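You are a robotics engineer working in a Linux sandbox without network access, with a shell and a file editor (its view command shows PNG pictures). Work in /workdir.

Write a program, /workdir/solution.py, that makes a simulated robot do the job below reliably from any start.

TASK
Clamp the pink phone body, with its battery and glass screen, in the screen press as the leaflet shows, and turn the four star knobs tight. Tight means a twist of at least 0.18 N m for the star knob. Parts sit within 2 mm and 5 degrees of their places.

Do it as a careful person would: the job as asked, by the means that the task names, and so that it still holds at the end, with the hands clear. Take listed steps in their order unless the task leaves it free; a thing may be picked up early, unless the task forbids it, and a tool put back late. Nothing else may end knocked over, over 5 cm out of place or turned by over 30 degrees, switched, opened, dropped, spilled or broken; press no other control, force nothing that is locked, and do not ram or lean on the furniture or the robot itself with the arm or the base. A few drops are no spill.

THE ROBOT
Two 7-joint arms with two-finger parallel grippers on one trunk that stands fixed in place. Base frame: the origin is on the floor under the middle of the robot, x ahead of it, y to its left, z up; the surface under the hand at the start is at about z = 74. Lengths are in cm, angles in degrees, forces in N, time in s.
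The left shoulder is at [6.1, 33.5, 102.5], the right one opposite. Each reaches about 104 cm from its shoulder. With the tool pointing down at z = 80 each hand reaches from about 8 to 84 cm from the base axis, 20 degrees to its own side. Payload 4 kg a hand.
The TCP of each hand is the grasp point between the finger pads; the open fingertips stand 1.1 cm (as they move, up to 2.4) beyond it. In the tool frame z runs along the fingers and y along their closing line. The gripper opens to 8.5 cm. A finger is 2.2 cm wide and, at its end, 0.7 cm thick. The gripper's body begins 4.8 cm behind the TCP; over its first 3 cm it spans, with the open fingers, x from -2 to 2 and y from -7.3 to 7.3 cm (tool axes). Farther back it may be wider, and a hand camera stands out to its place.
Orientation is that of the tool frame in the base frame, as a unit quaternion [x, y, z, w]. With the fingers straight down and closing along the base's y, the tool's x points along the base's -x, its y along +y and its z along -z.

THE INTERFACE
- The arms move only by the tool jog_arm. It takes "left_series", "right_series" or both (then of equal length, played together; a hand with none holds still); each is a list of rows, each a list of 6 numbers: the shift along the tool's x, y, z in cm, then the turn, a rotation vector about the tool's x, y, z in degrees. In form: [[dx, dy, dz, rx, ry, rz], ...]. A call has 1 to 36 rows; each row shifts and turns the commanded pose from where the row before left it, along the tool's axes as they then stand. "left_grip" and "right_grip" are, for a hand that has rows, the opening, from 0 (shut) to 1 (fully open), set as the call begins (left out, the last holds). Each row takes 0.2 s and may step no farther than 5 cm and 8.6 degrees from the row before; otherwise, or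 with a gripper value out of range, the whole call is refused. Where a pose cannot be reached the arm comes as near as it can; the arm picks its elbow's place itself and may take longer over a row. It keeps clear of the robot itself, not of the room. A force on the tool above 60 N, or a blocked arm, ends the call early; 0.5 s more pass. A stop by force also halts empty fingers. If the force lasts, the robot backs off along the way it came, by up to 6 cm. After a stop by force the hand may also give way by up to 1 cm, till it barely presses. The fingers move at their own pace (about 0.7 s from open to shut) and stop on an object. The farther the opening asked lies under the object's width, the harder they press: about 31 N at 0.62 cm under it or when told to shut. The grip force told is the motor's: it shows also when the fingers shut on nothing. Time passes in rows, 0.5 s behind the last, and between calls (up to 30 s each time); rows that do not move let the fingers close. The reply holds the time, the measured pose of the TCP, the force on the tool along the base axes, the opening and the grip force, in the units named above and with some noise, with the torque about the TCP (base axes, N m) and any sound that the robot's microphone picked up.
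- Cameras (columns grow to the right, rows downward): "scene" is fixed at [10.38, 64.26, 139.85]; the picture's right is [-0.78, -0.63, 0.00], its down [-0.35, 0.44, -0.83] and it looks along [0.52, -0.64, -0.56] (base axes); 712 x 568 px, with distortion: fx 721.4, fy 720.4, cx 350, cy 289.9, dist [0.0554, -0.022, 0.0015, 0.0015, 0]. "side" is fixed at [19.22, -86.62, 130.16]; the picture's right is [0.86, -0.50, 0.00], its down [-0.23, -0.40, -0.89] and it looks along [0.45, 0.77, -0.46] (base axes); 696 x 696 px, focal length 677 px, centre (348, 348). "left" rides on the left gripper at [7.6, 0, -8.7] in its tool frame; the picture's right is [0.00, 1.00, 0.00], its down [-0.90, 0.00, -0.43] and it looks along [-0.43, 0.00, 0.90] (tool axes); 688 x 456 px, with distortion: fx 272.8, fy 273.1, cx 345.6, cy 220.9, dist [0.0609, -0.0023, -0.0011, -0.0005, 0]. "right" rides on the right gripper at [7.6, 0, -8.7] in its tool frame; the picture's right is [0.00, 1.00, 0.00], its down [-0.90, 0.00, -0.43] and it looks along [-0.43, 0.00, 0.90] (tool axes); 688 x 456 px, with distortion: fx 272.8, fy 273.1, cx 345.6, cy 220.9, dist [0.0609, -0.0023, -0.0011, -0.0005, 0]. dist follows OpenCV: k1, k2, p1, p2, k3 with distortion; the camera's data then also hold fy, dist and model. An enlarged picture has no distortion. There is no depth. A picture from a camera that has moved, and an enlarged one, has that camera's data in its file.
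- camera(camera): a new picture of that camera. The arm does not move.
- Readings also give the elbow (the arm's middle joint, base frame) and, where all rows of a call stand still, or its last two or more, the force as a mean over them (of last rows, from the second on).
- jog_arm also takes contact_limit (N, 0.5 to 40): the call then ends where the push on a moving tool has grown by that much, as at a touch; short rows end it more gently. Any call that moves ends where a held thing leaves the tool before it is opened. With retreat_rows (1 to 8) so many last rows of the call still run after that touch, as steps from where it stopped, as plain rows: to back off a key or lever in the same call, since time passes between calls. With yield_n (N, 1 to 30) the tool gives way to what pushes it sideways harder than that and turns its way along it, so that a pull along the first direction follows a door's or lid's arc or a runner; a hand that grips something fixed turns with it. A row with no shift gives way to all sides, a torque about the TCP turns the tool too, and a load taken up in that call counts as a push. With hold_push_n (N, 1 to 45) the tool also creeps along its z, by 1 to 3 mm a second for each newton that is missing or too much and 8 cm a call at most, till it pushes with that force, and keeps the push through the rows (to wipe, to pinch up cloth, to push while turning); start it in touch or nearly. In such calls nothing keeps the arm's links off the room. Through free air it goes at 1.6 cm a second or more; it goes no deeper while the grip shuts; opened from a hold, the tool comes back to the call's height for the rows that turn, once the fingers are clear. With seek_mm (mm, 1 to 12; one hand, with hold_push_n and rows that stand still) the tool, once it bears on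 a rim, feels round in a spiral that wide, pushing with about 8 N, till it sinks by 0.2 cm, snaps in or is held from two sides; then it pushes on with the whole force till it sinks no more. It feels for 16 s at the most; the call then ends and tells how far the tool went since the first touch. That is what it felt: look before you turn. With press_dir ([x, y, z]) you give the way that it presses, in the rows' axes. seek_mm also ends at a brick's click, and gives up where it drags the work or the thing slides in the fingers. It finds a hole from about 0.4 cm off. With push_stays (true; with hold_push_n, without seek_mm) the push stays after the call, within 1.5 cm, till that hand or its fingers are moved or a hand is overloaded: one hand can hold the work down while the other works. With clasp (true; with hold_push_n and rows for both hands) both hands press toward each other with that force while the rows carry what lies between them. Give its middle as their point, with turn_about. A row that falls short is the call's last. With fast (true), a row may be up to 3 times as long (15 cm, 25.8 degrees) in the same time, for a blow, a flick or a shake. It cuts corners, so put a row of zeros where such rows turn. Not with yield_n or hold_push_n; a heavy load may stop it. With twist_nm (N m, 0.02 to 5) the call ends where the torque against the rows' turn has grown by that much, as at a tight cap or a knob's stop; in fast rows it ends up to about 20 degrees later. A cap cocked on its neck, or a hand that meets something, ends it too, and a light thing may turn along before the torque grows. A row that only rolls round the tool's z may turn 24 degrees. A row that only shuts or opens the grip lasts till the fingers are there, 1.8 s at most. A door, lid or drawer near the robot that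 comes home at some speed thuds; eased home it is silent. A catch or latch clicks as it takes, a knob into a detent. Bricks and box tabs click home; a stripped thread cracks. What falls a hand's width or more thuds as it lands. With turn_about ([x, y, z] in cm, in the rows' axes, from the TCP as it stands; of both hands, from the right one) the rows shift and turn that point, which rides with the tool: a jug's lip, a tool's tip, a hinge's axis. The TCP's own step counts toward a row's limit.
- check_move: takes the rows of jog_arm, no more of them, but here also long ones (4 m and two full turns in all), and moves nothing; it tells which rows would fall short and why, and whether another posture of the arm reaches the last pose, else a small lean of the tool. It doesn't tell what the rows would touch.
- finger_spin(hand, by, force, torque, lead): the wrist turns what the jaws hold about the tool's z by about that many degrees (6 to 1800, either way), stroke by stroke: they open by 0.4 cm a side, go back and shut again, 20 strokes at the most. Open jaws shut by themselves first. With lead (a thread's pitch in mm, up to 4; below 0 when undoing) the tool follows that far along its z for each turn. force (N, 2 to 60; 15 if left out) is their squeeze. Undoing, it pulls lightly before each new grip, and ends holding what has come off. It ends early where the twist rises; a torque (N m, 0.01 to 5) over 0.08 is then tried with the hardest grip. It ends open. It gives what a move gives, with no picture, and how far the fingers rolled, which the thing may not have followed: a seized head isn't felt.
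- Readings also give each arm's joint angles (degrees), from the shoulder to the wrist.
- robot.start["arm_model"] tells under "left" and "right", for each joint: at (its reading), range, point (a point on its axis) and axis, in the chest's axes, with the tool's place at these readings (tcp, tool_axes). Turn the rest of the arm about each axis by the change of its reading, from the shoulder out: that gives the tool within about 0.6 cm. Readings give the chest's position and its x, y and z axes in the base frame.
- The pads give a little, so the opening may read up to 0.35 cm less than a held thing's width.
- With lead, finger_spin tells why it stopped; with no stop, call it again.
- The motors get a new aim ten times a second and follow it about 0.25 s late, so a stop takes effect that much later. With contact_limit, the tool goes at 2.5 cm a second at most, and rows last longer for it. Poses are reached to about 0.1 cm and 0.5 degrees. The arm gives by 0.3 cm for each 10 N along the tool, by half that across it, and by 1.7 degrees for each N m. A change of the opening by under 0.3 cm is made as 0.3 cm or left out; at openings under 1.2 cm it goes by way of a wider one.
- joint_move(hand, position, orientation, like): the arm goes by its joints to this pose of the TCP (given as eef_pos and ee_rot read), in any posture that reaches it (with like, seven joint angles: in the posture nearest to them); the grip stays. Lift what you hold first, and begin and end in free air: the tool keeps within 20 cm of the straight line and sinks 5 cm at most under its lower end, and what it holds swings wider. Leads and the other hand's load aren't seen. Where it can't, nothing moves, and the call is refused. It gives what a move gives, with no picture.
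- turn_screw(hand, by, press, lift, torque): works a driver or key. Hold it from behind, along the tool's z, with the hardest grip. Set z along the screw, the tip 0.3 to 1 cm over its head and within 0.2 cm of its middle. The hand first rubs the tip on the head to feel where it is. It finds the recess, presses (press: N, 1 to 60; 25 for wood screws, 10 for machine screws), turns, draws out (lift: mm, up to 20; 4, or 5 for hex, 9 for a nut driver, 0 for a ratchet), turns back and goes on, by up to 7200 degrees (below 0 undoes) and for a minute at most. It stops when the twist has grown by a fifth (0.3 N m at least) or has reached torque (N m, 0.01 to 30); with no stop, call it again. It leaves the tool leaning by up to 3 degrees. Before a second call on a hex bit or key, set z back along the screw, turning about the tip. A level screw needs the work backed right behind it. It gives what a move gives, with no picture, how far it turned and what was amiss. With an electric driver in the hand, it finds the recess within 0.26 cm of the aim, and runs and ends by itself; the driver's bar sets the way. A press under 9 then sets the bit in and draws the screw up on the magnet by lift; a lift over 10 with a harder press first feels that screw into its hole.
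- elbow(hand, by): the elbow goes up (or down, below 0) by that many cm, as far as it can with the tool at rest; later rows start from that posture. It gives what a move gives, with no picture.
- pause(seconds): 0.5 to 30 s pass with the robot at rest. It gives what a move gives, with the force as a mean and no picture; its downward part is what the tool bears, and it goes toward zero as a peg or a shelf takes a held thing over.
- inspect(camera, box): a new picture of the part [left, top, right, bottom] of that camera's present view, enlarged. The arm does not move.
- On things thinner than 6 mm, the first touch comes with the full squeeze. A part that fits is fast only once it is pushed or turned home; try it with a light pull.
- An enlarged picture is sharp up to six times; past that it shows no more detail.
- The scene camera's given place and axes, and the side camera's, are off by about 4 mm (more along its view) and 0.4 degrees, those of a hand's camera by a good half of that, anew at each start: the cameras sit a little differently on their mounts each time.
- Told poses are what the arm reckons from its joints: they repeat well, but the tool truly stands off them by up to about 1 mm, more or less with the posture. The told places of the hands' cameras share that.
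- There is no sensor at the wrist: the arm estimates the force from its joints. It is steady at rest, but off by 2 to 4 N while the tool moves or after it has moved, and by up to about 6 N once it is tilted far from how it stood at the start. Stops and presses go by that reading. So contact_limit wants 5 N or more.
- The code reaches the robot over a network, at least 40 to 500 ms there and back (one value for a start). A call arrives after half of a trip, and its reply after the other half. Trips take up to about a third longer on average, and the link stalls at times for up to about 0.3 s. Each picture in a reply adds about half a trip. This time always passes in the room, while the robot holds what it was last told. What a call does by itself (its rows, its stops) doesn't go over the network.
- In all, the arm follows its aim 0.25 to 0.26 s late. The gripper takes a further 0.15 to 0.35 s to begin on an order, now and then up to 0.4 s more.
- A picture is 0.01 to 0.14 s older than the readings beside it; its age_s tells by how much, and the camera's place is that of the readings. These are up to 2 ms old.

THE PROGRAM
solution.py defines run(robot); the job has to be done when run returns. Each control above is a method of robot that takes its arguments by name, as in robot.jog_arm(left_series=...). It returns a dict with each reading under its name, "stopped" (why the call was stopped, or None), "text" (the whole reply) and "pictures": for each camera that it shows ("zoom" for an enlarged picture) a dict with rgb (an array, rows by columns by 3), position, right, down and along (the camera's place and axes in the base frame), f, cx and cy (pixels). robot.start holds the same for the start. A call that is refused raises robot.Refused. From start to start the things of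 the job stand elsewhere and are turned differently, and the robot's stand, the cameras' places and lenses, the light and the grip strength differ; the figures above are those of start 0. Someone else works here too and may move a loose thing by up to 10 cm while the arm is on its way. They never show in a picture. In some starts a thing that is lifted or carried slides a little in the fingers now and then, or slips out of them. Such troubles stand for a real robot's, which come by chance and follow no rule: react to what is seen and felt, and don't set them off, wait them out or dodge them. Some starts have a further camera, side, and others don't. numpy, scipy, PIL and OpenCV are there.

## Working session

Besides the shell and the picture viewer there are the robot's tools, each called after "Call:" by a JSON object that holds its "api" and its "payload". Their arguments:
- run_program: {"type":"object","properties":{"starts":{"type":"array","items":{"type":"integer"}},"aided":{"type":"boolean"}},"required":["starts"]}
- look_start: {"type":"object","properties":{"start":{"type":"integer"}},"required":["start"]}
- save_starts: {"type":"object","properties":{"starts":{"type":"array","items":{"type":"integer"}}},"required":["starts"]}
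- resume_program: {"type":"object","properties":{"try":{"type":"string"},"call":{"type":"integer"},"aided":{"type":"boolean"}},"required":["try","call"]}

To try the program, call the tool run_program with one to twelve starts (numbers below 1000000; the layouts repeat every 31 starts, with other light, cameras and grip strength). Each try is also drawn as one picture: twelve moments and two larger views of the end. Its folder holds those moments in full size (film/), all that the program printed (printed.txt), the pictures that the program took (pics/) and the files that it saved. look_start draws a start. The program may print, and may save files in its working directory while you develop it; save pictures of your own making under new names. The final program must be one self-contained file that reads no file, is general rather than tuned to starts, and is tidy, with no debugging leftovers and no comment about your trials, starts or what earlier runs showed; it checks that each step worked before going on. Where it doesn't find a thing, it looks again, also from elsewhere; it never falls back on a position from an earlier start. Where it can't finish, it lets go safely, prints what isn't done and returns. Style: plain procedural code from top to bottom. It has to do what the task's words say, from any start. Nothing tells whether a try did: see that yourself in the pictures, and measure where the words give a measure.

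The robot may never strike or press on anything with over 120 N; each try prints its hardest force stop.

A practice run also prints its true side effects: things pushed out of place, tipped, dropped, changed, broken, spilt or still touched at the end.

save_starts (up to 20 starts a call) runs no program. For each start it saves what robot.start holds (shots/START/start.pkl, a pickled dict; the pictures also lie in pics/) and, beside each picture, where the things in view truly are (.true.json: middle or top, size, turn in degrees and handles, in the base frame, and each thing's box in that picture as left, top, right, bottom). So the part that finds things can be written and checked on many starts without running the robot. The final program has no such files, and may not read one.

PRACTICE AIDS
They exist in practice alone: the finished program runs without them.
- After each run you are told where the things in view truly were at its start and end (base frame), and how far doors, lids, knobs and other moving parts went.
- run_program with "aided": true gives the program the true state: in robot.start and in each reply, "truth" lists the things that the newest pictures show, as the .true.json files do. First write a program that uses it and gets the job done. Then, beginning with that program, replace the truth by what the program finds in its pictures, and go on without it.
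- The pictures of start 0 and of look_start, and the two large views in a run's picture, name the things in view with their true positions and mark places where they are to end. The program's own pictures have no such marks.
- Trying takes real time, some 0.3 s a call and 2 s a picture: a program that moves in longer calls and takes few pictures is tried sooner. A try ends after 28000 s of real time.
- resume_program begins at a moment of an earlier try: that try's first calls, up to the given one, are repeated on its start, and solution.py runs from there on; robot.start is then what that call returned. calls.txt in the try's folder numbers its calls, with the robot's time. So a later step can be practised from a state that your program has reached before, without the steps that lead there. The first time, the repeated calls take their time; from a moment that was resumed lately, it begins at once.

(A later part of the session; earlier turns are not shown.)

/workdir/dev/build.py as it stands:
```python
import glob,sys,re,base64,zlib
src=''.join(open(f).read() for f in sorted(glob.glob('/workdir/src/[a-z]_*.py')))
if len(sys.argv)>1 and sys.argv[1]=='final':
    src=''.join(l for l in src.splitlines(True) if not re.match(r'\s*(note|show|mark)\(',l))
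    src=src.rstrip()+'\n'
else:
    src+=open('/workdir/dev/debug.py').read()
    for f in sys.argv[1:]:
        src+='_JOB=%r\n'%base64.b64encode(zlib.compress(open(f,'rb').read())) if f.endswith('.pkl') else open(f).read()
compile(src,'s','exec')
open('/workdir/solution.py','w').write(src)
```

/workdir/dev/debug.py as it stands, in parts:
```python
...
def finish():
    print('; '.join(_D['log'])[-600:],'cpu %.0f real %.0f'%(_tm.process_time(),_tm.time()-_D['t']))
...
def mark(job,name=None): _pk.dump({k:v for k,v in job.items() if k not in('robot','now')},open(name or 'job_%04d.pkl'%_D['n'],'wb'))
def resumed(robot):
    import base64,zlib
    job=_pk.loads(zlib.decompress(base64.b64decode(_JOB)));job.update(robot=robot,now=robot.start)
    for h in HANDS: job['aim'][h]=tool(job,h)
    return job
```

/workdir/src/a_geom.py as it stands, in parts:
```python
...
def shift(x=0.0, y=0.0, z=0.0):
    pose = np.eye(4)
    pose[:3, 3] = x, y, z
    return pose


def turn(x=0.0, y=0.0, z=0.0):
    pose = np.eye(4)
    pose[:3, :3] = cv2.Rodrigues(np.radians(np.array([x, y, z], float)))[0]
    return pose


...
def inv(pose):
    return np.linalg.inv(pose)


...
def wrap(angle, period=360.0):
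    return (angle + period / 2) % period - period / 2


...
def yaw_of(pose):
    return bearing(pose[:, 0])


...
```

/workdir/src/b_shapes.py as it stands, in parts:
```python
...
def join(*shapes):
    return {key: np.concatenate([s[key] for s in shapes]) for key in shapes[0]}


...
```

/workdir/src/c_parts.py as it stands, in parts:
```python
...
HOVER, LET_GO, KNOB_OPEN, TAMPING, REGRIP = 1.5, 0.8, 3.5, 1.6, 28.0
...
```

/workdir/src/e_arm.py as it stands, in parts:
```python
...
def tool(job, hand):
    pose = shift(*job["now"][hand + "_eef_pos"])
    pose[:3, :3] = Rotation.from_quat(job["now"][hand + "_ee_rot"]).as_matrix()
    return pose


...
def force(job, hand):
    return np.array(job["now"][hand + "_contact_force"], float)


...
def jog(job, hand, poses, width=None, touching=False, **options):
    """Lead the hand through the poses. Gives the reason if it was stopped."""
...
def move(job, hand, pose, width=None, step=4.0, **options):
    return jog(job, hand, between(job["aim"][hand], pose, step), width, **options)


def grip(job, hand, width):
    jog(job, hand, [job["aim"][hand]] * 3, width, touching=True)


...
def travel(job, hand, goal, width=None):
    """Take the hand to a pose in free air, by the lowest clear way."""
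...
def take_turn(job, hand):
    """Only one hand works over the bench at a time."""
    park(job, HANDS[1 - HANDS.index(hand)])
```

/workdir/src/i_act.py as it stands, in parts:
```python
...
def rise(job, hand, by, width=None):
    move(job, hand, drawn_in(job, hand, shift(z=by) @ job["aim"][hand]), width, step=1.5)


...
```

View /workdir/view/a.png

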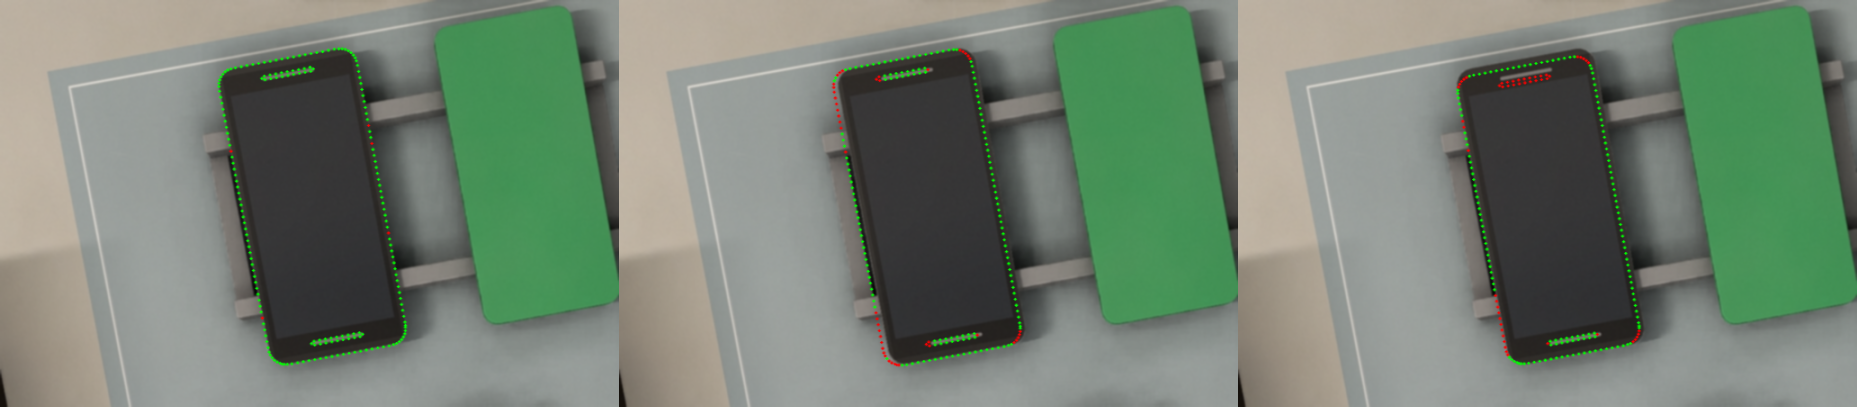

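Call:
{"api": "resume_program", "payload": {"try": "013_start10", "call": 413}}

```text
start 10: the program ran to its end; ended at 882 s after 116 calls; force stops 0; side effects: none; picture: runs/014_start10/film.png
truly, at the start (base frame, cm): corner guide middle [82.4, 10.4, 75.2], turned -92.0 degrees; corner guide middle [82.7, -7.4, 75.2], turned -152.0 degrees; corner guide middle [83.8, -39.2, 75.2], turned 110.0 degrees; corner guide middle [49.7, -32.3, 75.2], turned -164.0 degrees; pink phone body middle [51.7, 13.8, 75.3], turned 20.0 degrees; slim battery middle [54.8, 5.3, 75.2], turned 20.0 degrees; glass screen middle [72.8, 21.8, 75.1], turned -8.0 degrees; foam pad middle [71.5, 12.9, 75.3], turned -8.0 degrees; pressure plate middle [56.5, -13.4, 74.5], turned 111.0 degrees; cross bar middle [76.4, -19.5, 74.5], turned 89.0 degrees; cross bar middle [63.7, -30.5, 74.5], turned -84.0 degrees; star knob middle [66.8, -35.5, 75.0], turned -116.0 degrees; star knob middle [49.0, -26.3, 75.0], turned -116.0 degrees; star knob middle [75.1, -31.0, 75.0], turned 105.0 degrees; star knob middle [74.6, -38.4, 75.0], turned 99.0 degrees; parts rest middle [53.3, 9.5, 74.5], turned -70.0 degrees
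truly, at the end (base frame, cm): corner guide middle [73.2, 1.0, 76.6], turned 0.0 degrees; corner guide middle [73.2, -11.0, 76.6], turned -90.0 degrees; corner guide middle [67.9, 1.0, 76.6], turned 90.0 degrees; corner guide middle [67.9, -11.0, 76.6], turned 180.0 degrees; pink phone body middle [70.6, -5.0, 75.9], turned -90.0 degrees; slim battery middle [70.6, -3.8, 76.0], turned -90.0 degrees; glass screen middle [70.5, -5.0, 76.4], turned -90.0 degrees; foam pad middle [70.5, -4.9, 76.8], turned -91.0 degrees; pressure plate middle [70.6, -4.9, 77.7], turned 90.0 degrees; cross bar middle [70.6, -1.3, 78.7], turned 90.0 degrees; cross bar middle [70.6, -8.5, 78.7], turned -90.0 degrees; star knob middle [75.3, -8.6, 80.7], turned 156.0 degrees; star knob middle [75.3, -1.4, 80.7], turned -173.0 degrees; star knob middle [65.7, -1.4, 80.7], turned -32.0 degrees; star knob middle [65.7, -8.6, 80.7], turned -39.0 degrees; press base middle [70.5, -5.0, 76.9], turned -90.0 degrees
.11 2.8 -139.7
pull 1.00 False [-0.01  0.06  0.44] [ 3.5 -0.3 -7.7] 0.15 2.8 -139.8
pull 0.55 False [-0.01  0.06  0.43] [ 1.6 -1.1 -2.3] 0.06 2.8 -139.8
seen [-0.01  0.06  0.42 -0.14  0.03 56.34]
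open False [ 0.05 -0.03  0.46] [ 0.3  1.2 -1.3] -0.24 3.56 -139.9
right [-3.6 -4.8] 0 306
hover False [-0.07  0.01  0.84] [-0.7  1.2 -0.6] 0.0 2.8 140.5
down False [-0.01  0.04  0.58] [-2.4 -0.4  3.8] -0.1 2.8 140.4
turn False [0.   0.03 0.55] [-3.3 -1.2  4.6] -0.09 2.8 81.0
turn False [0.01 0.01 0.53] [-2.8  0.6  3.8] -0.1 2.8 21.1
turn False [-0.02 -0.04  0.51] [-1.8  0.2  2.6] -0.11 2.8 -38.0
turn False [-0.05 -0.02  0.49] [-3.2 -0.6  3.3] 0.06 2.8 -97.6
turn False [-0.05 -0.01  0.48] [-1.6 -1.2  2.2] -0.13 2.8 -142.3
pull 0.55 False [-0.05 -0.    0.48] [-0.1 -0.4 -1.4] -0.21 2.8 -142.3
pull 0.80 False [-0.05 -0.    0.48] [ 1.   0.6 -8.3] -0.22 2.8 -142.3
pull 1.00 False [-0.05 -0.01  0.48] [  0.9   0.8 -13.2] -0.22 2.8 -142.3
pull 0.55 False [-0.05 -0.01  0.48] [-1.4 -0.5 -6.3] -0.16 2.8 -142.3
seen [-0.03 -0.01  0.48 -0.08 -0.03 56.78]
open False [-0.04 -0.01  0.47] [ 0.  -0.6 -1.5] -0.15 3.56 -142.3
right [3.6 4.8] 20 144
hover False [-0.01  0.05  0.81] [-0.1  0.9 -2.3] -0.13 2.8 74.1
down False [-0.02  0.13  0.56] [ 0.6 -0.9  1.2] 0.34 2.8 73.9
turn False [-0.05  0.09  0.54] [ 0.4 -2.4  1.7] 1.3 2.8 -1.1
turn False [-0.09  0.13  0.49] [-0.1 -1.4  2.7] 0.33 2.8 -66.9
turn False [-0.1   0.13  0.49] [-1.6 -1.5  2.7] 0.68 2.8 -80.6
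pull 0.55 False [-0.09  0.13  0.49] [ 0.2 -1.9 -1.9] 0.31 2.8 -80.6
pull 0.80 False [-0.09  0.13  0.49] [ 0.9 -1.9 -4.6] 0.14 2.8 -80.5
pull 1.00 False [-0.09  0.13  0.49] [ 1.7 -1.5 -7. ] -0.18 2.8 -80.5
pull 0.55 False [-0.09  0.13  0.49] [ 0.1 -2.1 -2.4] 0.41 2.8 -80.5
seen [  -0.05    0.12    0.5    -0.01   -0.07 -144.63]
open False [-0.02  0.06  0.6 ] [ 0.5  0.7 -1.5] -0.49 3.56 -80.5
left [-3.6  4.8] 30 126
hover False [-0.02  0.06  0.93] [ 0.8 -0.9  1.3] 1.37 2.8 -72.1
down False [0.01 0.03 0.58] [-4.5  0.3  5. ] -2.37 2.8 -72.3
turn False [0.01 0.06 0.51] [ 0.1 -3.1  4.1] 2.3 2.8 2.7
turn False [0.03 0.09 0.5 ] [-4.5 -1.5  5.8] 3.29 2.8 67.3
pull 0.55 False [0.03 0.1  0.5 ] [-3.2 -2.7  3.1] 2.54 2.8 67.2
pull 0.80 False [0.03 0.1  0.5 ] [-1.2 -4.7  0.3] 1.43 2.8 67.1
pull 1.00 False [0.03 0.1  0.51] [-0.3 -5.1 -1.9] 0.85 2.8 67.1
pull 0.55 False [0.03 0.09 0.51] [-3.8 -2.3  0.9] 2.9 2.8 67.1
seen [   0.04    0.07    0.52   -0.03   -0.18 -119.86]
open False [-0.08  0.02  0.6 ] [ 0.3 -0.6  3.5] -0.27 3.56 67.1
 cpu 10 real 813
```

```bash
cd /workdir && head -14 runs/014_start10/printed.txt; grep -E "PLAN|held|sight|gripped" runs/014_start10/log.txt | cut -c1-120 | sed 's/  */ /g' | head -30
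cat > dev/x7.py <<'EOF'
def twist(job,hand,axis):
    return job['now'][hand+'_ft_torque'][2]+np.cross(tool(job,hand)[:3,3]-axis[:3,3],force(job,hand))[2]/100
def P(k,a): return k['target']@shift(z=.25)@turn(z=-a)@inv(k['L'])
def arc(job,k,a,b,step=None,**o):
    step=step or 8
    n=int(np.ceil(abs(b-a)/step)); return jog(job,k['hand'],[P(k,x) for x in np.linspace(a,b,n+1)[1:]],**o)
def goto(job,k):
    h=k['hand'];take_turn(job,h);travel(job,h,shift(z=3.5)@P(k,0),KNOB_OPEN);move(job,h,P(k,0),step=.8)
def run(robot):
    job=resumed(robot);K=job['K']
    for k in K:
        h=k['hand'];goto(job,k);left=1750-8*k['n'];A=8*k['n'];out=[]
        while left>0:
            a=min(A,left);grip(job,h,1.9);s=arc(job,k,0,a,touching=True,twist_nm=.3);t1=twist(job,h,k['target'])
            a=-wrap(yaw_of(job['aim'][h]@k['L'])-yaw_of(k['target'])+170)+170
            grip(job,h,KNOB_OPEN);t0=twist(job,h,k['target']);left-=a+.5;out.append('%d%s %.2f/%.2f'%(a,'!' if s else '',t1,t0))
            if left>0: arc(job,k,a,0)
            if len(out)>22: break
        print(k['seat'][:2,3],'; '.join(out));rise(job,h,4)
    mark(job,'job.pkl');finish()
EOF
python dev/build.py runs/014_start10/job.pkl dev/x7.py; tail -2 runs/014_start10/calls.txt
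```

```text
right [ 3.6 -4.8] 0 306
hover False [0.01 0.05 0.86] [-0.5  1.8 -0.2] -0.05 2.8 134.9
down False [-0.01  0.06  0.53] [-1.5 -0.7  4.9] -0.2 2.8 134.8
turn False [0.   0.03 0.52] [-1.8 -2.3  4.9] -0.2 2.8 77.0
turn False [-0.02  0.04  0.51] [-0.9 -1.5  1.6] -0.23 2.8 18.5
turn False [-0.04  0.05  0.49] [-2.1 -1.5  2.6] -0.25 2.8 -38.8
turn False [-0.04  0.07  0.47] [-3.2 -1.5  1.5] -0.37 2.8 -96.6
turn False [-0.01  0.06  0.43] [-0.4 -1.2  2.1] -0.03 2.8 -139.7
pull 0.55 False [-0.01  0.06  0.43] [ 0.9 -1.3 -0.4] 0.02 2.8 -139.7
pull 0.80 False [-0.01  0.06  0.43] [ 2.6 -0.8 -5. ] 0.11 2.8 -139.7
pull 1.00 False [-0.01  0.06  0.44] [ 3.5 -0.3 -7.7] 0.15 2.8 -139.8
pull 0.55 False [-0.01  0.06  0.43] [ 1.6 -1.1 -2.3] 0.06 2.8 -139.8
seen [-0.01  0.06  0.42 -0.14  0.03 56.34]
open False [ 0.05 -0.03  0.46] [ 0.3  1.2 -1.3] -0.24 3.56 -139.9
[0 0s] PLAN knob right 180 0 3.9 False
[2 671s] sight knob [ 74.57 -38.35 73.98] [-0.18 0.01 0. 0. 0. 0.21] 0.98 0.98 14.68 1.0
[8 682s] gripped 2.8 29.3 [-0. 0.01 -0.01 0.31 0.48 -0.23]
[10 683s] held knob [-0.02 0. 0.01 -0.01 -0.05 0.01] 0.81 0.81 1.0 2.8
[12 689s] held knob [ 0.04 0.01 0.04 -0.13 -0.47 -0.4 ] 0.79 0.79 1.0 2.8
[28 716s] held knob [-0. -0. -0.01 0.02 -0.04 0.12] 0.82 0.8 1.0 2.8
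[30 721s] PLAN knob right 120 0 3.9 False
[32 727s] sight knob [ 75.14 -30.93 73.98] [-0.08 0.15 0. 0. -0. 0.28] 0.98 0.98 13.53 1.0
[38 738s] gripped 2.8 29.9 [-0.01 -0.02 -0. 0.14 -0.21 0. ]
[40 739s] held knob [ 0.02 0.03 0.01 -0.09 0.03 -0.11] 0.84 0.8 1.0 2.8
[42 746s] held knob [-0. -0. -0. -0.03 -0.04 0.1 ] 0.77 0.77 1.0 2.8
[58 773s] held knob [ 0.01 -0.01 -0. 0.02 -0.04 0.55] 0.83 0.79 1.0 2.8
[60 778s] PLAN knob right 120 20 3.9 False
[62 786s] sight knob [ 66.81 -35.43 73.98] [-0.02 0.17 0. 0. -0. 0.7 ] 0.98 0.97 10.61 1.0
[68 797s] gripped 2.8 29.8 [ 0.05 0.02 -0.03 0.06 0.26 0.16]
[70 798s] held knob [-0.02 0.02 -0. -0.02 -0.02 -0.08] 0.88 0.87 1.0 2.8
[72 803s] held knob [-0. 0. -0.01 -0. 0.01 -0.11] 0.88 0.86 1.0 2.8
[86 824s] held knob [-0.02 0.03 0.01 -0.06 -0.01 -0.57] 0.92 0.92 1.0 2.8
[88 828s] PLAN knob left 60 30 3.9 False
[91 840s] sight knob [ 49.19 -26.25 73.99] [ 0.02 0.03 0.01 -0. 0. -0.36] 0.97 0.96 12.31 1.0
[97 851s] gripped 2.8 29.9 [ 0.03 -0.05 -0.02 0.07 -0.03 0.02]
[99 852s] held knob [ 0.03 -0.06 0.12 -0.11 0.05 0.14] 0.97 0.97 1.0 2.8
[101 858s] held knob [-0. -0.01 -0. 0.05 -0.04 0.12] 0.94 0.94 1.0 2.8
[114 878s] held knob [ 0.01 0.01 0. -0. -0.01 0.1 ] 0.98 0.97 1.0 2.8
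528 879.9 s jog_arm
529 881.6 s jog_arm
```

Call:
{"api": "resume_program", "payload": {"try": "014_start10", "call": 529}}

```text
start 10: the program ran to its end; ended at 1467 s after 170 calls; force stops 0; side effects: none; picture: runs/015_start10/film.png
truly, at the start (base frame, cm): corner guide middle [82.4, 10.4, 75.2], turned -92.0 degrees; corner guide middle [82.7, -7.4, 75.2], turned -152.0 degrees; corner guide middle [83.8, -39.2, 75.2], turned 110.0 degrees; corner guide middle [49.7, -32.3, 75.2], turned -164.0 degrees; pink phone body middle [51.7, 13.8, 75.3], turned 20.0 degrees; slim battery middle [54.8, 5.3, 75.2], turned 20.0 degrees; glass screen middle [72.8, 21.8, 75.1], turned -8.0 degrees; foam pad middle [71.5, 12.9, 75.3], turned -8.0 degrees; pressure plate middle [56.5, -13.4, 74.5], turned 111.0 degrees; cross bar middle [76.4, -19.5, 74.5], turned 89.0 degrees; cross bar middle [63.7, -30.5, 74.5], turned -84.0 degrees; star knob middle [66.8, -35.5, 75.0], turned -116.0 degrees; star knob middle [49.0, -26.3, 75.0], turned -116.0 degrees; star knob middle [75.1, -31.0, 75.0], turned 105.0 degrees; star knob middle [74.6, -38.4, 75.0], turned 99.0 degrees; parts rest middle [53.3, 9.5, 74.5], turned -70.0 degrees
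truly, at the end (base frame, cm): corner guide middle [73.2, 1.0, 76.6], turned 0.0 degrees; corner guide middle [73.2, -11.0, 76.6], turned -90.0 degrees; corner guide middle [67.8, 1.0, 76.6], turned 90.0 degrees; corner guide middle [67.8, -11.0, 76.6], turned 180.0 degrees; pink phone body middle [70.5, -5.0, 75.9], turned -90.0 degrees; glass screen middle [70.5, -5.0, 76.4], turned -90.0 degrees; foam pad middle [70.5, -4.9, 76.9], turned -91.0 degrees; pressure plate middle [70.6, -4.9, 77.7], turned 90.0 degrees; cross bar middle [70.6, -1.3, 78.7], turned 90.0 degrees; cross bar middle [70.5, -8.5, 78.7], turned -90.0 degrees; star knob middle [75.3, -8.6, 80.3], turned -6.0 degrees; star knob middle [75.3, -1.4, 80.3], turned 2.0 degrees; star knob middle [65.7, -1.4, 80.3], turned -36.0 degrees; star knob middle [65.7, -8.6, 80.3], turned -43.0 degrees; press base middle [70.5, -5.0, 76.9], turned -90.0 degrees; parts rest middle [72.1, 17.4, 74.5], turned -98.0 degrees
[ 3.6 -4.8] 303 -0.21/-0.14; 303 -0.21/-0.06; 303 -0.13/-0.10; 303 -0.12/-0.02; 228 -0.14/-0.06
[-3.6 -4.8] 304 -0.10/-0.07; 304 -0.19/0.05; 304 0.08/-0.02; 304 -0.17/-0.01; 227 -0.10/-0.20
[3.6 4.8] 143 -0.10/-0.06; 143 -0.01/0.02; 143 -0.14/-0.24; 143 -0.01/-0.04; 143 0.14/-0.06; 143 -0.07/-0.12; 143 -0.12/-0.21; 43! 0.02/0.06; 143 -0.10/-0.05; 143 -0.05/-0.09; 143 -0.16/-0.13; 116 0.05/-0.16
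[-3.6  4.8] 119 0.01/0.05; 119 0.10/-0.00; 119 -0.08/-0.00; 119 -0.13/0.00; 119 0.05/0.02; 119 -0.22/-0.10; 119 -0.01/-0.15; 119 -0.27/-0.06; 119 -0.18/-0.02; 119 -0.01/-0.11; 119 -0.09/-0.19; 119 -0.23/-0.11; 119 -0.02/-0.07; 63 -0.00/-0.04
 cpu 2 real 1016
```

```bash
cd /workdir && python - <<'EOF'
s=open('dev/x7.py').read()
open('dev/xk.py','w').write(s[:s.index('def run')])
EOF
cat > dev/x8.py <<'EOF'
def run(robot):
    job=resumed(robot);K=job['K']
    def ang(k): return -wrap(yaw_of(tool(job,k['hand'])@k['L'])-yaw_of(k['target'])+170)+170
    for k,top in ((K[1],.9),(K[0],.6),(K[2],.7)):
        h=k['hand'];goto(job,k);A=8*k['n'];done=False;high=0
        for st in range(900//A+1):
            grip(job,h,0);a=0;out=[];t=0
            while a<A-1 and not done:
                b=min(A,a+(16 if t<.25 else 4));s=arc(job,k,a,b,step=4,touching=True);a=b;t=twist(job,h,k['target'])
                out.append('%d(%.1f) %.2f'%(a,ang(k)-a,t)+(s or ''));high+=t>.35
                done=t>top or high>14 or 'crack' in job['now']['text']
            grip(job,h,KNOB_OPEN);print(' '.join(out),'open %.1f %.2f'%(ang(k)-a,twist(job,h,k['target'])))
            if done: break
            arc(job,k,a,0)
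        print();rise(job,h,4)
    mark(job,'job.pkl');finish()
EOF
python dev/build.py runs/015_start10/job.pkl dev/xk.py dev/x8.py; tail -1 runs/015_start10/calls.txt
```

```text
699 1467.0 s jog_arm
```

Call:
{"api": "resume_program", "payload": {"try": "015_start10", "call": 699}}

```text
start 10: the program ran to its end; ended at 1907 s after 239 calls; force stops 0; side effects: none; picture: runs/016_start10/film.png
truly, at the start (base frame, cm): corner guide middle [82.4, 10.4, 75.2], turned -92.0 degrees; corner guide middle [82.7, -7.4, 75.2], turned -152.0 degrees; corner guide middle [83.8, -39.2, 75.2], turned 110.0 degrees; corner guide middle [49.7, -32.3, 75.2], turned -164.0 degrees; pink phone body middle [51.7, 13.8, 75.3], turned 20.0 degrees; slim battery middle [54.8, 5.3, 75.2], turned 20.0 degrees; glass screen middle [72.8, 21.8, 75.1], turned -8.0 degrees; foam pad middle [71.5, 12.9, 75.3], turned -8.0 degrees; pressure plate middle [56.5, -13.4, 74.5], turned 111.0 degrees; cross bar middle [76.4, -19.5, 74.5], turned 89.0 degrees; cross bar middle [63.7, -30.5, 74.5], turned -84.0 degrees; star knob middle [66.8, -35.5, 75.0], turned -116.0 degrees; star knob middle [49.0, -26.3, 75.0], turned -116.0 degrees; star knob middle [75.1, -31.0, 75.0], turned 105.0 degrees; star knob middle [74.6, -38.4, 75.0], turned 99.0 degrees; parts rest middle [53.3, 9.5, 74.5], turned -70.0 degrees
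truly, at the end (base frame, cm): corner guide middle [73.2, 1.0, 76.6], turned 0.0 degrees; corner guide middle [73.1, -11.0, 76.6], turned -90.0 degrees; corner guide middle [67.9, 1.0, 76.6], turned 89.0 degrees; corner guide middle [67.8, -10.9, 76.6], turned 180.0 degrees; pink phone body middle [70.5, -5.0, 75.9], turned -90.0 degrees; glass screen middle [70.5, -5.0, 76.4], turned -90.0 degrees; foam pad middle [70.5, -5.0, 76.9], turned -91.0 degrees; pressure plate middle [70.6, -5.0, 77.7], turned 90.0 degrees; cross bar middle [70.6, -1.4, 78.7], turned 90.0 degrees; cross bar middle [70.5, -8.6, 78.7], turned -90.0 degrees; star knob middle [75.3, -8.6, 80.2], turned 47.0 degrees; star knob middle [75.3, -1.4, 80.3], turned 2.0 degrees; star knob middle [65.7, -1.3, 80.2], turned -155.0 degrees; star knob middle [65.7, -8.5, 80.2], turned -162.0 degrees; press base middle [70.5, -5.0, 76.9], turned -90.0 degrees; leaflet middle [97.4, -10.6, 87.3], turned -92.0 degrees
) 0.17 248(-0.5) 0.27 252(-0.6) 0.31 256(-0.4) 0.21 272(-0.6) 0.31 276(-1.0) 0.31 280(-0.5) 0.29 284(-0.5) 0.19 300(-0.5) 0.12 304(-0.6) 0.31 open 0.2 -0.19
16(-0.5) 0.26 20(-0.6) 0.14 36(-0.7) 0.33 40(-1.0) 0.23 56(-0.3) 0.21 72(-0.7) 0.39 76(-0.8) 0.35 80(-0.7) 0.38 84(-0.6) 0.34 88(-0.3) 0.34 92(-0.6) 0.14 108(-0.6) 0.23 124(-0.3) 0.26 128(-0.2) 0.21 144(-0.8) 0.21 160(-0.4) 0.02 176(-0.6) 0.17 192(-0.4) 0.11 208(-0.8) 0.34 212(-0.5) 0.12 228(-0.6) 0.14 244(-0.3) 0.16 260(-0.7) 0.16 276(-0.8) 0.34 280(-0.6) 0.27 284(-0.4) 0.17 300(-0.6) 0.38 304(-0.6) 0.29 open 0.2 -0.19

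16(0.1) -0.11 32(0.1) -0.16 48(0.1) -0.03 64(0.1) -0.10 80(-0.1) -0.06 96(-0.1) -0.01 112(-0.0) -0.20 128(-0.2) -0.12 144(0.0) -0.15 160(-0.4) -0.21 176(-0.0) -0.03 192(-0.1) -0.16 208(0.1) -0.06 224(-0.1) -0.04 240(0.2) 0.02 256(0.1) -0.07 272(-0.1) -0.16 288(-0.0) -0.03 304(-0.1) -0.06 open -0.1 -0.13
16(0.0) -0.09 32(-0.1) 0.05 48(-0.1) -0.09 64(-0.0) -0.04 80(-0.2) -0.05 96(-0.3) -0.05 112(-0.4) 0.03 128(-0.9) 0.17 144(-0.8) 0.09 160(-0.8) 0.22 176(-0.7) 0.30 180(-0.5) 0.02 196(-0.9) 0.19 212(-0.9) 0.01 228(-0.8) 0.13 244(-0.7) 0.24 260(-0.6) 0.29 264(-0.9) 0.22 280(-0.5) 0.18 296(-0.9) 0.26 300(-1.0) 0.33 304(-0.9) 0.31 open -0.1 -0.04
16(-0.7) 0.15 32(-0.6) 0.45 36(-1.1) 0.29 40(-0.9) 0.22 56(-0.5) 0.10 72(-1.0) 0.25 76(-0.8) 0.33 80(-0.6) 0.12 96(-0.5) 0.13 112(-0.5) 0.10 128(-0.6) 0.05 144(-0.8) 0.29 148(-0.9) 0.14 164(-0.6) 0.20 180(-0.7) 0.27 184(-0.6) 0.22 200(-0.7) 0.27 204(-0.7) 0.22 220(-0.3) 0.19 236(-0.7) 0.27 240(-0.5) 0.30 244(-0.9) 0.02 260(-0.4) 0.25 276(-0.5) 0.28 280(-0.6) 0.18 296(-0.9) 0.19 304(-0.8) 0.20 open -0.2 -0.18

16(-0.3) 0.18 32(-0.5) 0.06 48(-0.5) 0.33 52(-0.5) 0.18 68(-0.5) 0.16 84(-0.5) 0.21 100(-0.5) 0.28 104(-0.4) 0.19 120(-0.5) 0.03 136(-0.4) 0.04 144(-0.8) 0.03 open -0.4 -0.23
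16(-0.5) 0.32 20(-0.4) 0.40 24(-0.6) 0.36 28(-0.6) 0.25 32(-0.7) 0.34 36(-0.3) 0.19 52(-0.8) 0.29 56(-0.8) 0.34 60(-0.8) 0.46 64(-0.7) 0.27 68(-0.6) 0.29 72(-0.2) 0.30 76(-0.5) 0.25 92(-0.7) 0.28 96(-0.9) 0.21 112(-0.8) 0.11 128(-0.8) 0.26 132(-0.7) 0.37 136(-0.8) 0.28 140(-0.8) 0.26 144(-0.9) 0.23 open -0.7 -0.12
16(-0.7) 0.45 20(-0.5) 0.21 36(-1.0) 0.22 52(-1.0) 0.36 56(-0.9) 0.50 60(-1.1) 0.20 76(-1.1) 0.39 80(-1.1) 0.35 84(-0.7) 0.20 100(-1.3) 0.37 104(-1.1) 0.35 108(-1.1) 0.29 112(-1.0) 0.18 128(-1.3) 0.35 132(-1.3) 0.31 136(-0.9) 0.25 144(-1.0) 0.08 open -0.3 -0.12
16(-0.9) 0.40 20(-1.2) 0.42 24(-1.1) 0.34 28(-0.7) 0.23 44(-1.1) 0.44 open -0.3 0.12

 cpu 2 real 2019
```

```bash
cd /workdir && head -3 runs/016_start10/printed.txt | cut -c1-700; cat runs/016_start10/log.txt | head; ls runs/016_start10 runs/016_start10/film; sed -n 1,8p runs/016_start10/calls.txt
```

```text
16(0.2) 0.03 32(-0.3) -0.07 48(-0.2) -0.03 64(-0.0) -0.03 80(0.0) 0.02 96(0.2) -0.02 112(-0.2) -0.05 128(0.2) -0.06 144(-0.1) -0.14 160(0.0) -0.01 176(-0.1) -0.05 192(-0.1) -0.11 208(0.1) 0.00 224(0.1) 0.05 240(-0.0) -0.09 256(0.1) -0.15 272(0.2) 0.05 288(-0.3) -0.06 304(0.0) -0.10 open 0.1 -0.06
16(0.1) 0.05 32(-0.0) -0.13 48(0.1) -0.01 64(0.2) -0.13 80(0.0) -0.07 96(0.0) -0.03 112(-0.0) -0.11 128(-0.7) 0.13 144(-0.6) 0.10 160(-0.5) 0.24 176(-0.6) 0.25 192(-0.6) 0.18 208(-0.5) 0.33 212(-0.5) 0.35 216(-0.6) 0.24 232(-0.5) 0.17 248(-0.5) 0.27 252(-0.6) 0.31 256(-0.4) 0.21 272(-0.6) 0.31 276(-1.0) 0.31 280(-0.5) 0.29 284(-0.5) 0.19 300(-0.5) 0.12 304(-0.6) 0.31 open 0.2 -0.19
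16(-0.5) 0.26 20(-0.6) 0.14 36(-0.7) 0.33 40(-1.0) 0.23 56(-0.3) 0.21 72(-0.7) 0.39 76(-0.8) 0.35 80(-0.7) 0.38 84(-0.6) 0.34 88(-0.3) 0.34 92(-0.6) 0.14 108(-0.6) 0.23 124(-0.3) 0.26 128(-0.2) 0.21 144(-0.8) 0.21 160(-0.4) 0.02 176(-0.6) 0.17 192(-0.4) 0.11 208(-0.8) 0.34 212(-0.5) 0.12 228(-0.6) 0.14 244(-0.3) 0.16 260(-0.7) 0.16 276(-0.8) 0.34 280(-0.6) 0.27 284(-0.4) 0.17 300(-0.6) 0.38 304(-0.6) 0.29 open 0.2 -0.19
runs/016_start10:
calls.txt
film
film.png
job.pkl
printed.txt
solution.py

runs/016_start10/film:
00_880s.png
01_934s.png
02_1041s.png
03_1102s.png
04_1163s.png
05_1294s.png
06_1364s.png
07_1513s.png
08_1593s.png
09_1677s.png
10_1863s.png
11_1907s.png
1 0.3 s camera
2 0.9 s camera
3 1.6 s camera
4 2.2 s camera
5 2.9 s camera
6 9.6 s jog_arm
7 12.9 s jog_arm
8 14.3 s pausecat: runs/016_start10/log.txt: No such file or directory
```

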